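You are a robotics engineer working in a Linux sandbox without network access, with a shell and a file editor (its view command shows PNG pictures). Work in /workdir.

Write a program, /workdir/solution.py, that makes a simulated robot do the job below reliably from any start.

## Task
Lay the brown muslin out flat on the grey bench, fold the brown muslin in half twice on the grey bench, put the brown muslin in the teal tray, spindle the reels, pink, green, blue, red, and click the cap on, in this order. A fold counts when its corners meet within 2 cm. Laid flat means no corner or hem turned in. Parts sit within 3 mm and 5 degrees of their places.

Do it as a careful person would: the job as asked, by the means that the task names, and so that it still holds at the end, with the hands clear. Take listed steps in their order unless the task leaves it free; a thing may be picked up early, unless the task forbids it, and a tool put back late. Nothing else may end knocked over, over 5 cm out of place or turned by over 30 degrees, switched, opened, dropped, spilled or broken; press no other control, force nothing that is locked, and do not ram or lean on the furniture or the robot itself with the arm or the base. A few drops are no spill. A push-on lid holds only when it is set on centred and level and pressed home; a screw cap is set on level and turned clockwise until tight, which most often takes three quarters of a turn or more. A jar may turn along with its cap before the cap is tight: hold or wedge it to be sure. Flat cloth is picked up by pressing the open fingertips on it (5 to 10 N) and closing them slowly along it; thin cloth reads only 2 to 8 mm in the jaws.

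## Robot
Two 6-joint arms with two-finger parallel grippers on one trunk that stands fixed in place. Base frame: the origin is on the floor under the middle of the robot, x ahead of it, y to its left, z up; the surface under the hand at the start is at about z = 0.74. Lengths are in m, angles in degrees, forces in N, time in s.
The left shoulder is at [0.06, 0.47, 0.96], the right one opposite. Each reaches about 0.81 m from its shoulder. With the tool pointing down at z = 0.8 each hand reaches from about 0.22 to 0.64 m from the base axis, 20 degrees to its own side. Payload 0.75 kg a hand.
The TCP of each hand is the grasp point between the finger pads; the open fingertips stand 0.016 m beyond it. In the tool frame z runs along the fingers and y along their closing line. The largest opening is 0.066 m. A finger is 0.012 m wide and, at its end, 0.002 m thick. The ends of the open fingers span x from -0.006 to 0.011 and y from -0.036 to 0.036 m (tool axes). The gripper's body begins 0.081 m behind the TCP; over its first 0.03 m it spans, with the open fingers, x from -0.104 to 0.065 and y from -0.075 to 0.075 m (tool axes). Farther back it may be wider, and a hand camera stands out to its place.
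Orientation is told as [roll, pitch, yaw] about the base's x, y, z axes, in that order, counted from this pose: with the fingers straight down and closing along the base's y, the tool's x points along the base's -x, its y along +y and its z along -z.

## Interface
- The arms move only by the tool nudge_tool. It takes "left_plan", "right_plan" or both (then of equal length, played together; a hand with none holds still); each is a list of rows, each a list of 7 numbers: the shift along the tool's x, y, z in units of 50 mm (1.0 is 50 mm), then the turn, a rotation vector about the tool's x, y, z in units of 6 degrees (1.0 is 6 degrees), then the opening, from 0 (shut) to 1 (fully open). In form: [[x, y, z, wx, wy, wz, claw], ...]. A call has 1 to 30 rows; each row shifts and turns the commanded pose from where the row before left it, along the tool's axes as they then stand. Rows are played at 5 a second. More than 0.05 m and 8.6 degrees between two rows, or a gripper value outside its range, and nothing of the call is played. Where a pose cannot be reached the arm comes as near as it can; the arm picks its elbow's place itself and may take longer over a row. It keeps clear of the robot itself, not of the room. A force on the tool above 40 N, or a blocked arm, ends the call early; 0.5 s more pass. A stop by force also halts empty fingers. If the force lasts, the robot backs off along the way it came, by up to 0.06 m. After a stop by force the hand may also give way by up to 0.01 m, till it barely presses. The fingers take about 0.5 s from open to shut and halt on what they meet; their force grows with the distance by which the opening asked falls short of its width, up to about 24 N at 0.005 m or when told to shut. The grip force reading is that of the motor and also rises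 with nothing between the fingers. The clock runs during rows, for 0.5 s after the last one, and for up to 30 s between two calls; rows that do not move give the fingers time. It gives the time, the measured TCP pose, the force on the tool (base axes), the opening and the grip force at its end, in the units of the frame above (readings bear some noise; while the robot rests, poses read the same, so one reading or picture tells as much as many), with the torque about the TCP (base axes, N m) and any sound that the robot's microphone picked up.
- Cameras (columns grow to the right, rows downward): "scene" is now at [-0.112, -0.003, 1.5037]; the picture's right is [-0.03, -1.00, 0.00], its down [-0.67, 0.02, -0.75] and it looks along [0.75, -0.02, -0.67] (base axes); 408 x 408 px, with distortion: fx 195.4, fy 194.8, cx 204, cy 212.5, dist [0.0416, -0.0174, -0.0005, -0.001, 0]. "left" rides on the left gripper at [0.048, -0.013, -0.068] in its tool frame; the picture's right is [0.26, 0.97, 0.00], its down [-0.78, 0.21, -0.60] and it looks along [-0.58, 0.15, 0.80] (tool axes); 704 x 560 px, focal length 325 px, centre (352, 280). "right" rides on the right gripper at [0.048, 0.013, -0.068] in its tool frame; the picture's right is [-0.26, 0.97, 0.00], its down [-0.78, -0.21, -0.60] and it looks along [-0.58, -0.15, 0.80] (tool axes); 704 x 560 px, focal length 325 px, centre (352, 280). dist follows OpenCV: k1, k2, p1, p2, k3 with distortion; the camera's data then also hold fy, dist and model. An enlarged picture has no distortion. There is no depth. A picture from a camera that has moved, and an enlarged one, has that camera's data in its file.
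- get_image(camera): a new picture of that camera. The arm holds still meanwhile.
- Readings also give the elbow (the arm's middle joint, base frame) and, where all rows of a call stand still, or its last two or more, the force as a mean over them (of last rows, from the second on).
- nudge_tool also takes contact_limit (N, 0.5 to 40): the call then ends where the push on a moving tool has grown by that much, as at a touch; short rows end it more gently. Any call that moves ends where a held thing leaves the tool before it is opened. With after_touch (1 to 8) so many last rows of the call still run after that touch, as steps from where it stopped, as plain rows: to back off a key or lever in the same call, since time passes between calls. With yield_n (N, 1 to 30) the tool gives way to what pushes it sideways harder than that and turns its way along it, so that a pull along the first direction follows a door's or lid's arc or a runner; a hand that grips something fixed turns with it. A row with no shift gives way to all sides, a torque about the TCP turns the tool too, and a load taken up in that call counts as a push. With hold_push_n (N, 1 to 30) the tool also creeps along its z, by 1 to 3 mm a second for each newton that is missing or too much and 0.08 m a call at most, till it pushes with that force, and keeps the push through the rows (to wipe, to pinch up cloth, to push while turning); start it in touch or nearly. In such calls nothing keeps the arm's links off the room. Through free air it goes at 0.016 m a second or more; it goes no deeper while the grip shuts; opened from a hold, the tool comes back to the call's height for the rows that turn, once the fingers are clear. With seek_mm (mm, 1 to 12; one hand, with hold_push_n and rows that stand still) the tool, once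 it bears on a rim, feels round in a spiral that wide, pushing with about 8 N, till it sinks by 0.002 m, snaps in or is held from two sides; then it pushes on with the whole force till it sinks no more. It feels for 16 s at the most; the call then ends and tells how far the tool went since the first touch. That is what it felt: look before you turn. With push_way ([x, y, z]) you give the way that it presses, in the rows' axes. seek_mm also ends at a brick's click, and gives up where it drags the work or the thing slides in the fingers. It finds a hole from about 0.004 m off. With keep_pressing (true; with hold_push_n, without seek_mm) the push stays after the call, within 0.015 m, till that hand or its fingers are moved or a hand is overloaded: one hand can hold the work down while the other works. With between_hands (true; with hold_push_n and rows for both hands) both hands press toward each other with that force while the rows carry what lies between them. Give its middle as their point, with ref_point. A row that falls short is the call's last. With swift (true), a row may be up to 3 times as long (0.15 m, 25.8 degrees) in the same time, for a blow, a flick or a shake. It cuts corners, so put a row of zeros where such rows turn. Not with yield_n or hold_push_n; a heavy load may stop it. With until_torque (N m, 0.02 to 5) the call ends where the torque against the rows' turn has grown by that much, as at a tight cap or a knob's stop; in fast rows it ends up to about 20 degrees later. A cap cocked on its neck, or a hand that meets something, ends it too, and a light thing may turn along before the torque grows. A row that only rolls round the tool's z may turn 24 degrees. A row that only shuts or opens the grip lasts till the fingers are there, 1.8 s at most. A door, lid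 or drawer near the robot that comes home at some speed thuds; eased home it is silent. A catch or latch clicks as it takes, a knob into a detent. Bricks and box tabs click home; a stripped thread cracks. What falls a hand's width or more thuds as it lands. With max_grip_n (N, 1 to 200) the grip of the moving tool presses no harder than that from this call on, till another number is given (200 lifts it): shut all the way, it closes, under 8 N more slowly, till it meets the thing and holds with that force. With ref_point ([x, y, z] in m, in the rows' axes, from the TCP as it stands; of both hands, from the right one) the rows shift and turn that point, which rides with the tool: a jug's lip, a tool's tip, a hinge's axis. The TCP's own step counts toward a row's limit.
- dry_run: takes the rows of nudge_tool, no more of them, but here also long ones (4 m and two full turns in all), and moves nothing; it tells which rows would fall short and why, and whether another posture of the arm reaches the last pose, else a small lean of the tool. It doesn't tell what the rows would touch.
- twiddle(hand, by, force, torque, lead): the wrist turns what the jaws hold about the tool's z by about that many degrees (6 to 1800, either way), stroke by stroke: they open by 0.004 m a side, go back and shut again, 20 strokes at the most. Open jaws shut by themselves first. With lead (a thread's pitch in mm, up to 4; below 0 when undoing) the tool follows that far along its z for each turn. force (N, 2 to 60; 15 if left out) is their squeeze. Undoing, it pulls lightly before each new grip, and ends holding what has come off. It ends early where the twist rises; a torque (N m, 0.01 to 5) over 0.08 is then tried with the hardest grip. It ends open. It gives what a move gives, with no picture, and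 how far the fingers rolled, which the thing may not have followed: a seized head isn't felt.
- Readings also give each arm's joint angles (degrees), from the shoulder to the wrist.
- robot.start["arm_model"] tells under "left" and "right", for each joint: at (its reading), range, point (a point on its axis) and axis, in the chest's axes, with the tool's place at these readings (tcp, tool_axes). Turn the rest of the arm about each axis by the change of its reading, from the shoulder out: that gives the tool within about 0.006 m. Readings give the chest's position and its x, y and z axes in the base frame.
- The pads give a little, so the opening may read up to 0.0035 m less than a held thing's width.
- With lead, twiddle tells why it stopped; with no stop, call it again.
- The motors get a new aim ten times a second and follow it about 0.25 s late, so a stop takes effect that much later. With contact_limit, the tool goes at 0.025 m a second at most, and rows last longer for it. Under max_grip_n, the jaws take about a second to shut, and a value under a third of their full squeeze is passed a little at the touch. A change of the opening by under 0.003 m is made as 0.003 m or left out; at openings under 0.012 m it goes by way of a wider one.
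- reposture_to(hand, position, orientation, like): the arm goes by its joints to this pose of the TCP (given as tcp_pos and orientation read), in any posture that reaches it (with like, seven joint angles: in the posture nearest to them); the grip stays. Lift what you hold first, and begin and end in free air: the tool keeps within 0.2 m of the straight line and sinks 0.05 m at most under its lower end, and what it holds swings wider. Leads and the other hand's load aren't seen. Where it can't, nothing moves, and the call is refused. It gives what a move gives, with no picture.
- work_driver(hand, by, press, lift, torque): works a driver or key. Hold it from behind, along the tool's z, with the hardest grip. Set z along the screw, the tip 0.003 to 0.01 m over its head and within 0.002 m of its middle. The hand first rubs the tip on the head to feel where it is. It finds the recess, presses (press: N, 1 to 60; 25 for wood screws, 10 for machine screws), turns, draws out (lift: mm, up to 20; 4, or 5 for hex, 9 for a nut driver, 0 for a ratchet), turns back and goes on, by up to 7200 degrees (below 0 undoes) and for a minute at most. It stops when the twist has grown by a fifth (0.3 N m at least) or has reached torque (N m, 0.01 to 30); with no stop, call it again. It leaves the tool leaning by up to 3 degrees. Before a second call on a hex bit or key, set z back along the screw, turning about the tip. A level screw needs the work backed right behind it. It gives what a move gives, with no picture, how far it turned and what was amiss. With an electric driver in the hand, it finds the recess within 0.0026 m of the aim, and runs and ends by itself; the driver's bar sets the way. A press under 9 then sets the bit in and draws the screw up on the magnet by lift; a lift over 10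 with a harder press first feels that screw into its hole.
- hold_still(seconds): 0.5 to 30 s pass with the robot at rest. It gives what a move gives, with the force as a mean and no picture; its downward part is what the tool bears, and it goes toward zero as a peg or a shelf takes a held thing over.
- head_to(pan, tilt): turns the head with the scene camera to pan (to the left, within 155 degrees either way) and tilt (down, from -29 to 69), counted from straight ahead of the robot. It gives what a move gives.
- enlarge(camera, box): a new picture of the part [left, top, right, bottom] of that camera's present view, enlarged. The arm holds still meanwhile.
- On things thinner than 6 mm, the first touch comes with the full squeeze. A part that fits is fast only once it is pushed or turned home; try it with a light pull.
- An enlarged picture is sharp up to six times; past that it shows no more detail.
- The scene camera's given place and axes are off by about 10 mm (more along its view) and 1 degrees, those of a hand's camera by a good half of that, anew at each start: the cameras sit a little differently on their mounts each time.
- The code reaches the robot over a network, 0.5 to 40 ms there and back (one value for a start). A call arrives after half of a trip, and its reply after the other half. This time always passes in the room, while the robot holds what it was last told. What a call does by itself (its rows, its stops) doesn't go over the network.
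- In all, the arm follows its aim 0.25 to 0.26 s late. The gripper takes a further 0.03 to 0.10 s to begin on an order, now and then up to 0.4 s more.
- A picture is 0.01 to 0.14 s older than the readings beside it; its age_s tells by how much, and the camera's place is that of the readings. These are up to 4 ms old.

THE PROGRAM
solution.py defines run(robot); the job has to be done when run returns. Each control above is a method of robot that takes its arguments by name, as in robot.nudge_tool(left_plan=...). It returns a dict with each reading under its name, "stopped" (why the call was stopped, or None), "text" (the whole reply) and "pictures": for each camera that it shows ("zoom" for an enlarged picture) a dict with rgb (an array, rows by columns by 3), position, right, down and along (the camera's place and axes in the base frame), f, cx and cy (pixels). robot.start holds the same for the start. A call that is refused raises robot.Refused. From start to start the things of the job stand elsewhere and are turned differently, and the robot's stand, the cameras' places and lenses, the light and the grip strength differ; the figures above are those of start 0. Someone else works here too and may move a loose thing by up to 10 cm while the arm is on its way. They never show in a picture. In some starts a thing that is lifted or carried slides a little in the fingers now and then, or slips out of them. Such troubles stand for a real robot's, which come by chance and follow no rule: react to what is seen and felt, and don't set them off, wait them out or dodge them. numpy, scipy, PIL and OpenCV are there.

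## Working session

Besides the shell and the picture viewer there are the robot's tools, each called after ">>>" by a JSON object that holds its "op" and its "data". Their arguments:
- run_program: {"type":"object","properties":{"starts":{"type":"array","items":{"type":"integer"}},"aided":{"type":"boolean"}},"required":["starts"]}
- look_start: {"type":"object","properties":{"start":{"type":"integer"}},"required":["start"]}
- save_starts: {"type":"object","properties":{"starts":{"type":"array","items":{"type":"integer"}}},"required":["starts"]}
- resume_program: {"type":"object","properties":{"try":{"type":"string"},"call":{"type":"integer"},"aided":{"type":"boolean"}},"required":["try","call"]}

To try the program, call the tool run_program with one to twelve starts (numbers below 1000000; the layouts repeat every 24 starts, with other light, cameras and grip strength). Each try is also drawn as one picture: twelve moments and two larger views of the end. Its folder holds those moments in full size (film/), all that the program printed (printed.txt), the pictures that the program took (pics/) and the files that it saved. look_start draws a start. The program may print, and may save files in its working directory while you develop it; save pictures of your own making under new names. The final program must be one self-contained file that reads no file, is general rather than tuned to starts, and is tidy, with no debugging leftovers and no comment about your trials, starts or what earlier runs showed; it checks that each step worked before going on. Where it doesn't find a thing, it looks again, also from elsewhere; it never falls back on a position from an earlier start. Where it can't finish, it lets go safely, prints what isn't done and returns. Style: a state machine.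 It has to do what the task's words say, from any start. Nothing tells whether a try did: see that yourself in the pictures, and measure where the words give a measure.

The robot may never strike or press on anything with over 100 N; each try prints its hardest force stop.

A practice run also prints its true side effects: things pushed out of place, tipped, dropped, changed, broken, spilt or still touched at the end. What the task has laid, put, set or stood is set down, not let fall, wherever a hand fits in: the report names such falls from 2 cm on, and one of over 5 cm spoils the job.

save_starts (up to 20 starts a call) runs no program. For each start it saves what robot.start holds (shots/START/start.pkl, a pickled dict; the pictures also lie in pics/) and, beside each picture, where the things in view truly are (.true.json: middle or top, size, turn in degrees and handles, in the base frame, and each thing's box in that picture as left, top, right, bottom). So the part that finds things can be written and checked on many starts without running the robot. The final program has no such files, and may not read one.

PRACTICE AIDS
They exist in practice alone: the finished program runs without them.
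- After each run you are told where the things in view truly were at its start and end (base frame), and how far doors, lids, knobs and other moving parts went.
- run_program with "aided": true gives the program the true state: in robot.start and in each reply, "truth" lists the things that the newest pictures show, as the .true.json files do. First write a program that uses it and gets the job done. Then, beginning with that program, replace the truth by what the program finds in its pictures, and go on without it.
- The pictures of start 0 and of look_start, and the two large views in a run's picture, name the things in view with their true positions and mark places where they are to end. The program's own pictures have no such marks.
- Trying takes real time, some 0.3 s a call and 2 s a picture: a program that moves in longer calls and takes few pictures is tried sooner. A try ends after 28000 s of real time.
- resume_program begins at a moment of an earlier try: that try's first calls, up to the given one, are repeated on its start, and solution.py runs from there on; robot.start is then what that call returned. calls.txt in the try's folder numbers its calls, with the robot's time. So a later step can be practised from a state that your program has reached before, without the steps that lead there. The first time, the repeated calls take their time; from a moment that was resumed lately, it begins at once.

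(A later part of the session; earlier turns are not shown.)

```bash
cd /workdir && ls runs/025_start14 | head -80 && cat runs/025_start14/log.txt | head -150 && cat runs/025_start14/ck.txt | cut -c1-200
```

```text
calls.txt
ck.txt
ck_0161_spread.pkl
ck_0183_spread.pkl
ck_0212_spread.pkl
ck_0236_spread.pkl
ck_0270_spread.pkl
ck_0293_spread.pkl
ck_0317_spread.pkl
film
film.png
h139.pkl
h139.png
h146.pkl
h146.png
h164.pkl
h164.png
h170.pkl
h170.png
h186.pkl
h186.png
h196.pkl
h196.png
h215.pkl
h215.png
h223.pkl
h223.png
h239.pkl
h239.png
h250.pkl
h250.png
h259.pkl
h259.png
h273.pkl
h273.png
h279.pkl
h279.png
h296.pkl
h296.png
h302.pkl
h302.png
log.txt
pics
printed.txt
s137.pkl
s137.png
s162.pkl
s162.png
s180.pkl
s180.png
s184.pkl
s184.png
s213.pkl
s213.png
s233.pkl
s233.png
s237.pkl
s237.png
s271.pkl
s271.png
s294.pkl
s294.png
s314.pkl
s314.png
solution.py
restore /workdir/runs/015_start14/ck_0136_end.pkl 0.0002
s137 share 0.98 (0.297,-0.090 a84 c2.0 b4.3) (0.646,-0.088 a95 c0.6 b0.8) (0.633,0.266 a91 c0.6 b2.0) (0.294,0.252 a85 c2.5 b3.9)
     true [[0.302, -0.092, 0.741], [0.651, -0.092, 0.741], [0.637, 0.265, 0.741], [0.292, 0.254, 0.752]] open 0.96 top 0.752
  hem [0.648, -0.088] [0.634, 0.263] 4.5
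  hem [0.634, 0.263] [0.299, 0.254] None
  hem [0.299, 0.254] [0.302, -0.09] 3.7
  hem [0.302, -0.09] [0.648, -0.088] None
  pressed True [0.303, 0.237] yaw -32 [143 t230.4] left tip[0.3013, 0.2388, 0.7429] lean0 F[-0.6, 0.9, 5.8] w0.0639
  shut [145 t235.5] left tip[0.2978, 0.2416, 0.7492] lean2 F[0.5, -0.5, -4.0] w0.001
  pressed False [0.313, -0.067] yaw 48 [150 t239.7] right tip[0.3131, -0.0653, 0.7439] lean0 F[-1.3, -2.9, 9.6] w0.0315
  shut [152 t243.4] right tip[0.31, -0.0649, 0.7492] lean1 F[1.8, 4.2, -2.2] w0.0016
   stretch 0.299 0.01 9.7
   stretch 0.304 0.005 13.7
  lay rough 0.335 0.295
== checkpoint 161 spread 263.0
s162 share 0.91 (0.363,-0.080 a91 c0.6 b2.2) (0.668,-0.059 a104 c2.8 b1.1) (0.688,0.279 a67 c3.8 b0.7) (0.349,0.276 a88 c0.7 b3.2)
     true [[0.626, -0.05, 0.749], [0.363, -0.082, 0.741], [0.349, 0.276, 0.741], [0.661, 0.272, 0.771]] open 0.88 top 0.771
  hem [0.671, -0.058] [0.69, 0.279] None
  hem [0.69, 0.279] [0.351, 0.273] None
  hem [0.351, 0.273] [0.364, -0.078] 2.5
  hem [0.364, -0.078] [0.671, -0.058] None
  pressed True [0.36, 0.264] yaw -44 [167 t270.1] left tip[0.3595, 0.265, 0.7428] lean0 F[3.8, -2.0, 2.2] w0.064
  shut [169 t274.5] left tip[0.3562, 0.2661, 0.7498] lean1 F[1.8, -1.2, -2.3] w0.0011
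  pressed True [0.372, -0.067] yaw 52 [173 t277.9] right tip[0.371, -0.0674, 0.7425] lean0 F[0.7, 2.3, 8.6] w0.0636
  shut [175 t282.0] right tip[0.3669, -0.0726, 0.7445] lean2 F[1.0, 2.2, -3.5] w0.0014
  lay fine 0.335 0.316
s180 share 0.74 (0.327,0.018 a37 c4.1 b4.7) (0.658,-0.058 a94 c0.8 b0.6) (0.692,0.294 a77 c1.9 b1.5) (0.345,0.281 a57 c5.4 b4.0)
     true [[0.662, -0.061, 0.743], [0.328, -0.023, 0.745], [0.334, 0.299, 0.76], [0.682, 0.29, 0.754]] open 0.91 top 0.767
== checkpoint 183 spread 300.4
s184 share 0.94 (0.326,-0.018 a107 c2.0 b0.7) (0.659,-0.056 a96 c0.7 b1.0) (0.692,0.293 a79 c1.8 b1.2) (0.332,0.296 a69 c4.2 b6.5)
     true [[0.663, -0.06, 0.743], [0.324, -0.025, 0.741], [0.333, 0.298, 0.741], [0.682, 0.29, 0.754]] open 0.93 top 0.763
  hem [0.659, -0.057] [0.691, 0.293] None
  hem [0.691, 0.293] [0.338, 0.293] None
  hem [0.338, 0.293] [0.327, -0.024] 7.0
  hem [0.327, -0.024] [0.659, -0.057] None
  pressed True [0.349, 0.284] yaw -22 [193 t310.4] left tip[0.3521, 0.2817, 0.7432] lean1 F[-1.8, 1.2, 8.6] w0.064
  shut [195 t315.4] left tip[0.3513, 0.2833, 0.7497] lean0 F[0.9, -0.8, -2.5] w0.0016
  pressed True [0.325, -0.007] yaw 39 [200 t319.6] right tip[0.323, -0.0099, 0.7428] lean1 F[-1.5, -4.1, 8.5] w0.0641
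  shut [202 t323.9] right tip[0.3181, -0.0116, 0.7463] lean2 F[1.7, 2.8, -2.0] w0.001
   stretch 0.288 0.013 8.5
   stretch 0.302 0.014 10.1
   stretch 0.31 0.008 11.1
  lay rough 0.335 0.31
== checkpoint 212 spread 343.8
s213 share 0.99 (0.343,-0.032 a90 c0.7 b2.4) (0.706,-0.042 a89 c1.4 b1.4) (0.723,0.293 a81 c2.3 b2.4) (0.369,0.318 a95 c2.0 b0.5)
     true [[0.343, -0.033, 0.741], [0.683, -0.042, 0.765], [0.715, 0.291, 0.751], [0.367, 0.32, 0.741]] open 0.96 top 0.765
  hem [0.705, -0.041] [0.719, 0.293] None
  hem [0.719, 0.293] [0.369, 0.319] None
  hem [0.369, 0.319] [0.345, -0.031] 3.4
  hem [0.345, -0.031] [0.705, -0.041] None
  pressed True [0.376, 0.304] yaw -46 [220 t352.1] left tip[0.3767, 0.3034, 0.743] lean0 F[-2.9, 1.2, 8.1] w0.0634
  shut [222 t361.2] left tip[0.3741, 0.3068, 0.7521] lean1 F[-0.8, 1.5, -3.1] w0.0013
  pressed True [0.356, -0.022] yaw 47 [226 t364.6] right tip[0.3545, -0.0232, 0.7422] lean0 F[-1.7, -0.8, 8.1] w0.064
  shut [228 t369.5] right tip[0.352, -0.0286, 0.7438] lean2 F[1.7, 2.3, -1.7] w0.0016
  lay fine 0.335 0.316
s233 share 0.76 (0.339,0.053 a107 c4.9 b1.0) (0.674,-0.035 a92 c1.7 b1.5) (0.677,0.315 a84 c0.8 b2.0) (0.349,0.288 a77 c4.2 b6.9)
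     true [[0.326, -0.029, 0.752], [0.65, -0.034, 0.766], [0.671, 0.313, 0.748], [0.339, 0.292, 0.758]] open 0.9 top 0.773
== checkpoint 236 spread 392.7
s237 share 0.94 (0.336,-0.018 a82 c6.0 b4.2) (0.675,-0.036 a92 c1.8 b1.2) (0.678,0.313 a85 c0.7 b0.9) (0.334,0.300 a106 c4.2 b2.2)
     true [[0.325, -0.028, 0.743], [0.653, -0.035, 0.764], [0.671, 0.313, 0.748], [0.33, 0.302, 0.741]] open 0.91 top 0.764
  hem [0.674, -0.034] [0.677, 0.313] None
  hem [0.677, 0.313] [0.332, 0.301] None
  hem [0.332, 0.301] [0.328, -0.024] 7.3
  hem [0.328, -0.024] [0.674, -0.034] None
  pressed False [0.35, 0.281] yaw -52 [245 t401.8] left tip[0.3513, 0.2798, 0.7442] lean0 F[-2.6, 1.8, 10.4] w0.0322
   STOP 246 stopped in row 6 (left hand): the held thing left the tool; the commanded pose is now the measured one
  shut [248 t411.2] left tip[0.3538, 0.2797, 0.7576] lean1 F[1.2, -0.8, -2.2] w0.0
  pressed False [0.35, 0.281] yaw -52 [255 t417.4] left tip[0.3487, 0.2819, 0.7442] lean0 F[2.3, -2.7, 6.1] w0.0323
   STOP 257 stopped in row 3 (left hand): the held thing left the tool; the commanded pose is now the measured one
  shut [257 t426.4] left tip[0.3452, 0.2846, 0.754] lean1 F[0.5, 0.0, -0.3] w0.0
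  pressed False [0.35, 0.281] yaw -52 [266 t433.6] left tip[0.3507, 0.2822, 0.7439] lean0 F[0.2, 0.7, 12.1] w0.0324
  shut [268 t438.3] left tip[0.347, 0.284, 0.7525] lean1 F[1.4, -0.6, -2.5] w0.0
TROUBLE spread the fingers did not catch the muslin
== checkpoint 270 spread 442.8
s271 share 0.97 (0.308,-0.020 a92 c2.2 b0.7) (0.666,-0.009 a92 c1.1 b1.0) (0.644,0.341 a84 c0.5 b2.9) (0.291,0.307 a75 c0.9 b5.4)
     true [[0.306, -0.024, 0.741], [0.644, -0.009, 0.764], [0.637, 0.34, 0.747], [0.294, 0.305, 0.741]] open 0.94 top 0.764
  hem [0.666, -0.007] [0.641, 0.341] None
  hem [0.641, 0.341] [0.295, 0.304] None
  hem [0.295, 0.304] [0.309, -0.022] 4.8
  hem [0.309, -0.022] [0.666, -0.007] None
  pressed True [0.309, 0.296] yaw -25 [276 t449.7] left tip[0.3081, 0.2972, 0.743] lean0 F[1.9, -0.5, 4.8] w0.0635
  shut [278 t454.4] left tip[0.3036, 0.2997, 0.7519] lean1 F[1.2, 0.0, -2.8] w0.0015
  pressed True [0.317, -0.012] yaw 41 [282 t457.8] right tip[0.3164, -0.0139, 0.743] lean1 F[-0.7, -2.4, 7.4] w0.0636
  shut [284 t462.2] right tip[0.3125, -0.0169, 0.7443] lean2 F[-0.2, 3.7, -2.3] w0.0019
   stretch 0.301 0.014 5.9
   stretch 0.313 0.013 10.7
  lay rough 0.334 0.313
== checkpoint 293 spread 481.6
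s294 share 0.91 (0.360,-0.055 a100 c3.5 b7.2) (0.685,-0.042 a84 c4.8 b10.2) (0.693,0.291 a71 c2.8 b2.1) (0.354,0.292 a92 c1.2 b2.2)
     true [[0.644, -0.052, 0.746], [0.373, -0.046, 0.741], [0.354, 0.295, 0.746], [0.654, 0.289, 0.768]] open 0.89 top 0.768
  hem [0.68, -0.034] [0.69, 0.297] None
  hem [0.69, 0.297] [0.358, 0.293] None
  hem [0.358, 0.293] [0.36, -0.047] 4.5
  hem [0.36, -0.047] [0.68, -0.034] None
  pressed True [0.363, 0.279] yaw -41 [299 t488.4] left tip[0.3607, 0.2792, 0.7431] lean1 F[1.2, -1.4, 2.9] w0.0645
  shut [301 t492.8] left tip[0.3576, 0.2822, 0.7508] lean2 F[0.8, -0.3, -2.5] w0.0014
  pressed True [0.369, -0.044] yaw 45 [307 t497.7] right tip[0.3706, -0.0434, 0.7423] lean0 F[-2.5, -2.7, 6.5] w0.0639
  shut [309 t506.3] right tip[0.37, -0.0478, 0.747] lean1 F[2.4, 3.2, -2.8] w0.0016
  lay fine 0.335 0.316
s314 share 0.79 (0.332,0.024 a53 c3.6 b4.6) (0.678,-0.063 a83 c1.0 b0.4) (0.695,0.290 a82 c1.1 b0.8) (0.350,0.298 a59 c4.3 b13.1)
     true [[0.663, -0.063, 0.762], [0.343, -0.016, 0.747], [0.337, 0.299, 0.755], [0.684, 0.288, 0.753]] open 0.94 top 0.767
== checkpoint 317 spread 524.9
161 spread 263.0 0.3102 0.4978 1.0427 0.3562 -0.4224 1.0261
183 spread 300.4 0.3122 0.4954 1.0357 0.3576 -0.4194 1.0205
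212 spread 343.8 0.3118 0.4974 1.0435 0.359 -0.4198 1.0303
236 spread 392.7 0.3115 0.4961 1.0357 0.3585 -0.4185 1.0203
270 spread 442.8 0.3093 0.4952 1.0338 0.36 -0.4188 1.0158
293 spread 481.6 0.3084 0.4986 1.0428 0.3585 -0.4192 1.0253
317 spread 524.9 0.3086 0.4957 1.0361 0.3555 -0.4188 1.0229
```

```bash
cd /workdir && wc -l src/*.py dev/*.py && cat src/a_geometry.py src/b_rig.py
```

```text
   292 src/a_geometry.py
   125 src/b_rig.py
   327 src/c_vision.py
   250 src/d_calibration.py
    59 src/e_handling.py
   372 src/g_muslin.py
    88 src/y_job.py
     0 src/z_run.py
   100 dev/base.py
    20 dev/calo.py
    61 dev/debug.py
    53 dev/fake.py
    46 dev/job0.py
    16 dev/kin.py
  1495 dev/lib.py
    15 dev/mont.py
     8 dev/run0.py
    21 dev/sheet.py
    66 dev/t1.py
    54 dev/t2.py
    80 dev/t3.py
    92 dev/t4.py
   100 dev/t5.py
    10 dev/t6.py
    25 dev/t_cal.py
  3775 total
"""Lay the muslin flat, fold it twice, put it in the tray, spindle the four reels and click the cap on."""
import copy
import itertools
from collections import namedtuple

import cv2
import numpy as np
from scipy.optimize import least_squares
from scipy.spatial.transform import Rotation

cv2.setNumThreads(1)

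# ---------------------------------------------------------------- the robot and the things of the job

HANDS = ("left", "right")
OTHER = {"left": "right", "right": "left"}
SIDE = {"left": 1.0, "right": -1.0}
UP = np.array([0.0, 0.0, 1.0])
FINGERS_DOWN = np.diag([-1.0, 1.0, -1.0])
FULL_OPENING = 0.066
ELBOW_ROOM = 0.045                              # how far sideways an elbow may swing behind its shoulder
FINGERTIP = np.array([0.0034, 0.0, 0.015])      # middle of the fingers' end, tool frame
FINGERTIP_HALF_WIDTH = 0.005
# Outline edges of the finger on the tool's +y side with the jaws shut: back, tip and inner edge.
FINGER_EDGES = np.array([[[0.00812, 0.00124, 0.0164], [0.01425, 0.01506, -0.0146]],
                         [[0.00800, -0.00005, 0.0153], [-0.00160, -0.00032, 0.0147]],
                         [[-0.00104, -0.00026, 0.0164], [-0.01607, 0.00395, -0.0246]]])

BENCH_Z = 0.74
BOARD_SIZE = np.array([0.30, 0.19])
BOARD_Z = BENCH_Z + 0.009
TRAY_SIZE, TRAY_HEIGHT, TRAY_FLOOR = 0.25, 0.03, 0.005
REEL_RADIUS = {"pink": 0.028, "green": 0.026, "blue": 0.024, "red": 0.022}   # in spindling order
REEL_HEIGHT = 0.022
CAP_RADIUS, CAP_HEIGHT = 0.011, 0.017
SPINDLE_HEIGHT, SPINDLE_FOOT_RADIUS = 0.112, 0.042
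CLOTH_SIDE = 0.352


class Trouble(Exception):
    """A step did not work; the state machine decides how to go on."""


# ---------------------------------------------------------------- geometry

def norm(v):
    return float(np.linalg.norm(v))


def unit(v):
    v = np.asarray(v, float)
    return v / np.maximum(np.linalg.norm(v, axis=-1, keepdims=True), 1e-12)


def perp(v):
    """A plane vector turned a quarter turn anticlockwise."""
    v = np.asarray(v, float)
    return np.stack([-v[..., 1], v[..., 0]], -1)


def heading(v):
    return float(np.degrees(np.arctan2(v[1], v[0])))


def toward(degrees):
    return np.array([np.cos(np.radians(degrees)), np.sin(np.radians(degrees))])


def wrap(degrees, period=360.0):
    return (degrees + period / 2) % period - period / 2


def at_height(xy, z):
    xy = np.asarray(xy, float)[..., :2]
    return np.concatenate([xy, np.broadcast_to(z, xy.shape[:-1])[..., None]], -1)


def turn(rotvec):
    return Rotation.from_rotvec(rotvec).as_matrix()


def rotvec_of(matrix):
    return Rotation.from_matrix(matrix).as_rotvec()


def angle_between(a, b):
    return float(np.degrees(np.arccos(np.clip(unit(a) @ unit(b), -1, 1))))


def turn_onto(a, b):
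    """The shortest rotation that takes direction a to direction b."""
    return turn(unit(np.cross(a, b)) * np.radians(angle_between(a, b)))


def pointing(yaw, lean=0.0, lean_to=None):
    """Fingers down and turned by yaw, then leaned so that they point toward the heading lean_to."""
    axis = at_height(-perp(toward(yaw if lean_to is None else lean_to)), 0.0)
    return turn(axis * np.radians(lean)) @ turn(UP * np.radians(yaw)) @ FINGERS_DOWN


def rectangle(centre, size, yaw):
    """The four corners, anticlockwise."""
    u = toward(yaw)
    half = np.array([[1, 1], [-1, 1], [-1, -1], [1, -1]]) * np.asarray(size) / 2
    return np.asarray(centre)[:2] + half @ np.array([u, perp(u)])


class View:
    """A pinhole picture with the camera's place in the base frame."""

    def __init__(self, picture):
        self.rgb = picture["rgb"]
        self.place = np.array(picture["position"], float)
        u, _, vt = np.linalg.svd(np.array([picture["right"], picture["down"], picture["along"]], float).T)
        self.axes = u @ vt
        self.focal = np.array([picture["f"], picture.get("fy", picture["f"])], float)
        self.centre = np.array([picture["cx"], picture["cy"]], float) - 0.5
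        self.size = np.array(self.rgb.shape[1::-1])
        self.grey = None        # the colour of the bench to this camera

    def moved(self, place, axes):
        view = copy.copy(self)
        view.place, view.axes = place, axes
        return view

    def depth(self, points):
        return (np.asarray(points) - self.place) @ self.axes[:, 2]

    def project(self, points):
        local = (np.asarray(points, float) - self.place) @ self.axes
        return local[..., :2] / np.maximum(local[..., 2:], 1e-3) * self.focal + self.centre

    def sees(self, points, margin=2):
        uv = self.project(points)
        return (self.depth(points) > 0.02) & np.all((uv >= margin) & (uv <= self.size - 1 - margin), -1)

    def ray(self, uv):
        return unit(at_height((np.asarray(uv, float) - self.centre) / self.focal, 1.0) @ self.axes.T)

    def on_plane(self, uv, point, normal):
        ray = self.ray(uv)
        return self.place + ray * ((np.asarray(point) - self.place) @ normal / (ray @ normal))[..., None]

    def on_level(self, uv, z):
        return self.on_plane(uv, UP * z, UP)


def triangulate(views, pixels):
    """The point nearest to the rays through the pixels, and its largest distance from them."""
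    across = [np.eye(3) - np.outer(v.ray(uv), v.ray(uv)) for v, uv in zip(views, pixels)]
    point = np.linalg.solve(sum(across), sum(a @ v.place for a, v in zip(across, views)))
    return point, max(norm(a @ (point - v.place)) for a, v in zip(across, views))


class Arm:
    """Reach of one arm, and the difference between its read and its true pose.

    errors holds six joint offsets, the shift and tilt of the arm's base, and the shift and turn
    of the hand camera on its mount."""

    ERROR_SPREAD = np.r_[np.radians([1.2, 0.5, 0.5, 4.0, 2.0, 2.5]), [0.005] * 3, np.radians([0.3] * 2),
                         [0.007] * 3, np.radians([0.6] * 3)]
    JOINT_STIFFNESS = np.array([43.0, 200.0, 170.0, 10.0, 37.0, 10.0])      # N m per radian

    def __init__(self, hand, start):
        model = start["arm_model"][hand]
        points = np.array(model["point"]) + start["chest position"]
        self.shoulder = points[1]
        self.upper, self.fore = norm(points[3] - points[1]), norm(points[5] - points[3])
        self.hand = norm(np.array(model["tcp"]) + start["chest position"] - points[5])
        upper_lean = angle_between(points[3] - points[1], UP) * np.sign(
            (points[3] - points[1])[:2] @ (points[5] - points[1])[:2])
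        self.upper_limit = upper_lean + model["range"][1][1] - model["at"][1]
        place, axes = read_pose(start, hand)
        camera = View(start["pictures"][hand])
        self.mount = axes.T @ (camera.place - place), axes.T @ camera.axes
        self.errors = np.zeros(len(self.ERROR_SPREAD))

    def joints(self, place, axes):
        """Points and axes of the six joints for a pose, and how far it stays inside the arm's limits (degrees)."""
        wrist = place - self.hand * axes[:, 2]
        span = wrist - self.shoulder
        out = at_height(unit(span[:2]), 0.0)
        length = np.clip(norm(span), 0.05, self.upper + self.fore - 1e-6)
        bend = np.arccos(np.clip((self.upper ** 2 + length ** 2 - self.fore ** 2) / (2 * self.upper * length), -1, 1))
        lean = np.arctan2(norm(span[:2]), span[2]) - bend
        elbow = self.shoulder + self.upper * (np.sin(lean) * out + np.cos(lean) * UP)
        fore, pitch = unit(wrist - elbow), np.cross(UP, out)
        wrist_axis = unit(np.cross(fore, axes[:, 2]))
        wrist_bend = angle_between(fore, axes[:, 2])
        spare = min(np.degrees(bend) - 9, self.upper_limit - np.degrees(lean) - 2, wrist_bend - 10, 122 - wrist_bend,
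                    100 - angle_between(pitch, wrist_axis), 168 - angle_between(wrist_axis, axes[:, 1]),
                    np.degrees(lean) + 20, 200 * (ELBOW_ROOM - abs(elbow[1] - self.shoulder[1]) * (lean < 0)))
        return (np.array([self.shoulder, self.shoulder, elbow, wrist, wrist, wrist]),
                np.array([UP, pitch, pitch, fore, wrist_axis, axes[:, 2]]), spare)

    def error_motion(self, points, axes, errors):
        """Rotation and shift from read to true, for one or many postures."""
        rotation, shift = turn([errors[9], errors[10], 0.0]), errors[6:9]
        shift = shift + self.shoulder - rotation @ self.shoulder
        for k in range(6):
            joint, point = turn(axes[..., k, :] * errors[k]), points[..., k, :, None]
            shift = shift + (rotation @ (point - joint @ point))[..., 0]
            rotation = rotation @ joint
        return rotation, shift

    def true_pose(self, place, axes):
        rotation, shift = self.error_motion(*self.joints(place, axes)[:2], self.errors)
        return rotation @ place + shift, rotation @ axes

    def pose_to_read(self, place, axes):
        read = place, axes
        for _ in range(3):
            rotation, shift = self.error_motion(*self.joints(*read)[:2], self.errors)
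            read = rotation.T @ (place - shift), rotation.T @ axes
        return read

    def camera_mount(self, errors=None):
        errors = self.errors if errors is None else errors
        return self.mount[0] + errors[11:14], self.mount[1] @ turn(errors[14:17])

    def spare(self, place, axes):
        return self.joints(*self.pose_to_read(place, axes))[2]

    def pressing_pose(self, place, axes, force):
        """Where to send the soft arm so that it stays at this pose and bears on what it touches with that force."""
        points, ways, _ = self.joints(place, axes)
        levers = np.cross(ways, place + axes @ FINGERTIP - points)
        give = levers @ force / self.JOINT_STIFFNESS
        return place + give @ np.cross(ways, place - points), turn(give @ ways) @ axes

    def heading_to(self, place):
        return heading(np.asarray(place)[:2] - self.shoulder[:2])

    def reaches(self, tip, axes):
        place = tip - axes @ FINGERTIP
        return self.joints(place, axes)[2] > -8 and self.spare(place, axes) > 0

    def leaned_to_reach(self, tip, axes, most=90):
        """These axes, leaned away from the shoulder just far enough for the fingertips to reach tip, or None."""
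        pivot = at_height(-perp(toward(self.heading_to(tip))), 0.0)
        for lean in range(0, most + 1, 3):
            leaned = turn(pivot * np.radians(lean)) @ axes
            if self.reaches(tip, leaned):
                return leaned
        return None

    def level_grip(self, tip, yaw, most=36):
        """The most upright axes of that yaw that put both fingertips level at tip, or None."""
        if abs(wrap(yaw - self.heading_to(tip))) <= 125:
            for lean in range(0, most + 1, 3):
                if all(self.reaches(tip + UP * rise, pointing(yaw, lean)) for rise in (-0.015, 0.02)):
                    return pointing(yaw, lean)
        return None


def tip_pose(tip, axes):
    return np.asarray(tip, float) - axes @ FINGERTIP, axes


def lean_of(axes):
    return angle_between(axes[:, 2], -UP)


def yaw_of(axes):
    return heading(-perp(axes[:2, 1]))


def hand_points(hand, opening):
    """Points on the fingers, and on the body and camera of a hand, in its tool frame."""
    back = np.arange(0.0, 0.09, 0.008)
    fingers = [np.c_[x + slope * back, side * (opening / 2 + 0.002 + thick * back), 0.015 - back]
               for x, slope in ((-0.002, -0.37), (0.003, 0.0), (0.008, 0.2)) for side in (1, -1) for thick in (0.0, 0.45)]
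    body = np.stack(np.meshgrid(np.linspace(-0.104, 0.065, 12), np.linspace(-0.075, 0.075, 11), [-0.081, -0.11, -0.14]), -1)
    lens = np.array([[0.26 * SIDE[hand], 0.97, 0.0], [-0.78, 0.21 * SIDE[hand], -0.6], [-0.58, 0.15 * SIDE[hand], 0.8]])
    cube = np.stack(np.meshgrid([-0.022, 0, 0.022], [-0.022, 0, 0.022], [0.0, -0.03]), -1).reshape(-1, 3) @ lens
    return np.concatenate(fingers), np.r_[body.reshape(-1, 3), cube + [0.048, -0.013 * SIDE[hand], -0.068]]


def clearance(hand, pose, opening, posts):
    """The least distance from a hand to the posts (x, y, radius, top), and from its body to the bench."""
    fingers, body = (pose[0] + points @ pose[1].T for points in hand_points(hand, opening))
    points, least = np.r_[fingers, body], body[:, 2].min() - BENCH_Z
    for x, y, radius, top in posts:
        aside, above = np.hypot(points[:, 0] - x, points[:, 1] - y) - radius, points[:, 2] - top
        least = min(least, np.min(np.hypot(np.maximum(aside, 0), np.maximum(above, 0)) + np.minimum(np.maximum(aside, above), 0)))
    return least


def read_pose(reading, hand):
    axes = Rotation.from_euler("xyz", reading[hand + "_orientation"], degrees=True).as_matrix() @ FINGERS_DOWN
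    return np.array(reading[hand + "_tcp_pos"], float), axes


# ---------------------------------------------------------------- moving and looking

class Rig:
    """The robot, spoken to in true base-frame poses."""

    def __init__(self, robot):
        self.robot = robot
        self.reading = dict(robot.start)
        self.arms = {h: Arm(h, robot.start) for h in HANDS}
        self.aim = {h: read_pose(self.reading, h) for h in HANDS}
        self.jaws = {h: self.opening(h) for h in HANDS}
        self.scene_error = np.zeros(6)
        self.scene = None
        self.grey = {}

    def call(self, control, **arguments):
        reply = getattr(self.robot, control)(**arguments)
        self.reading.update(reply)
        return reply

    def pose(self, hand):
        return self.arms[hand].true_pose(*read_pose(self.reading, hand))

    def tip(self, hand):
        place, axes = self.pose(hand)
        return place + axes @ FINGERTIP

    def opening(self, hand):
        return self.reading[hand + "_opening"]

    def force(self, hand):
        return np.array(self.reading[hand + "_contact_force"], float)

    def aimed_pose(self, hand):
        return self.arms[hand].true_pose(*self.aim[hand])

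    def play(self, paths, pressing=False, **options):
        """Play equally long lists of (place, axes, opening); tells why the motion was stopped, if it was.

        Rows count from where the hand is, so that sag and friction are made up for. While it is
        pressing they count from where it was last sent."""
        plans = {}
        for hand, path in paths.items():
            place, axes = self.aim[hand]
            plans[hand] = []
            for goal_place, goal_axes, opening in path:
                next_place, next_axes = self.arms[hand].pose_to_read(goal_place, goal_axes)
                row = [*(axes.T @ (next_place - place) / 0.05), *(np.degrees(rotvec_of(axes.T @ next_axes)) / 6),
                       min(max(opening / FULL_OPENING, 0.0), 1.0)]
                plans[hand].append([float(x) for x in row])
                place, axes = next_place, next_axes
            self.aim[hand], self.jaws[hand] = (place, axes), path[-1][2]
        stopped = None
        for first in range(0, len(next(iter(plans.values()))), 30):
            rows = {hand + "_plan": plan[first:first + 30] for hand, plan in plans.items()}
            stopped = self.call("nudge_tool", **rows, **options)["stopped"]
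            if stopped:
                break
        if stopped or not pressing:
            for hand in paths:
                self.aim[hand] = read_pose(self.reading, hand)
        return stopped

    def follow(self, routes, step=0.035, opening=None, **options):
        """Move each hand through its list of (place, axes) waypoints, the hands in step with each other."""
        routes = {h: [self.aimed_pose(h)] + list(route) for h, route in routes.items()}
        legs = [max(max(norm(r[i + 1][0] - r[i][0]) / step, norm(rotvec_of(r[i][1].T @ r[i + 1][1])) / 0.1, 0.05)
                    for r in routes.values()) for i in range(len(next(iter(routes.values()))) - 1)]
        count = int(np.ceil(sum(legs)))
        pace = np.r_[0.5, np.ones(count - 1), 0.5] if count > 1 else np.ones(1)
        progress = np.interp(np.cumsum(pace) / pace.sum() * sum(legs), np.r_[0, np.cumsum(legs)], range(len(legs) + 1))
        paths = {}
        for hand, route in routes.items():
            width = (opening or {}).get(hand, self.jaws[hand])
            paths[hand] = []
            for t in progress:
                i = min(int(t), len(legs) - 1)
                (p0, a0), (p1, a1) = route[i], route[i + 1]
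                place, axes = p0 + (t - i) * (p1 - p0), a0 @ turn((t - i) * rotvec_of(a0.T @ a1))
                paths[hand].append((place, axes, width))
        return self.play(paths, **options)

    def move(self, goals, within=None, **options):
        """Move each hand straight to its (place, axes), and correct what is left until it is within that distance."""
        stopped = self.follow({h: [goal] for h, goal in goals.items()}, **options)
        for _ in range(4 if within else 0):
            off = {h: [goal] for h, goal in goals.items() if norm(self.pose(h)[0] - goal[0]) > within}
            if stopped or not off:
                break
            stopped = self.follow(off)
        return stopped

    def set_jaws(self, openings, rows=1, **options):
        """Open or shut the jaws in so many rows without moving the hands."""
        plans = {h + "_plan": [[0.0] * 6 + [float(np.clip(w / FULL_OPENING, 0, 1))]
                               for w in np.linspace(self.jaws[h], width, rows + 1)[1:]] for h, width in openings.items()}
        self.jaws.update(openings)
        return self.call("nudge_tool", **plans, **options)["stopped"]

    def placed(self, camera, picture):
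        """The picture as a View from where its camera truly is."""
        view = View(picture)
        view.grey = self.grey.get(camera)
        if camera == "scene":
            return view.moved(view.place + self.scene_error[:3], turn(self.scene_error[3:]) @ view.axes)
        place, axes = self.pose(camera)
        offset, mount = self.arms[camera].camera_mount()
        return view.moved(place + axes @ offset, axes @ mount)

    def look(self, hand):
        return self.placed(hand, self.call("get_image", camera=hand)["pictures"][hand])

    def enlarge(self, camera, whole, points, margin=0.0):
        """An enlarged picture of the part of the whole view that holds the points."""
        uv = whole.project(points).reshape(-1, 2)
        pad = margin * whole.focal[0] / float(np.min(whole.depth(points)))
        half = np.clip(np.max((np.ptp(uv, axis=0) / 2 + pad) / whole.size), 1 / 12, 0.5) * whole.size
        middle = np.clip((uv.min(0) + uv.max(0)) / 2, half, whole.size - half)
        box = [float(x) for x in np.r_[middle - half, middle + half]]
        return self.placed(camera, self.call("enlarge", camera=camera, box=box)["pictures"]["zoom"])

    def scene_view(self, points, margin=0.0):
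        return self.enlarge("scene", self.scene, points, margin)
```

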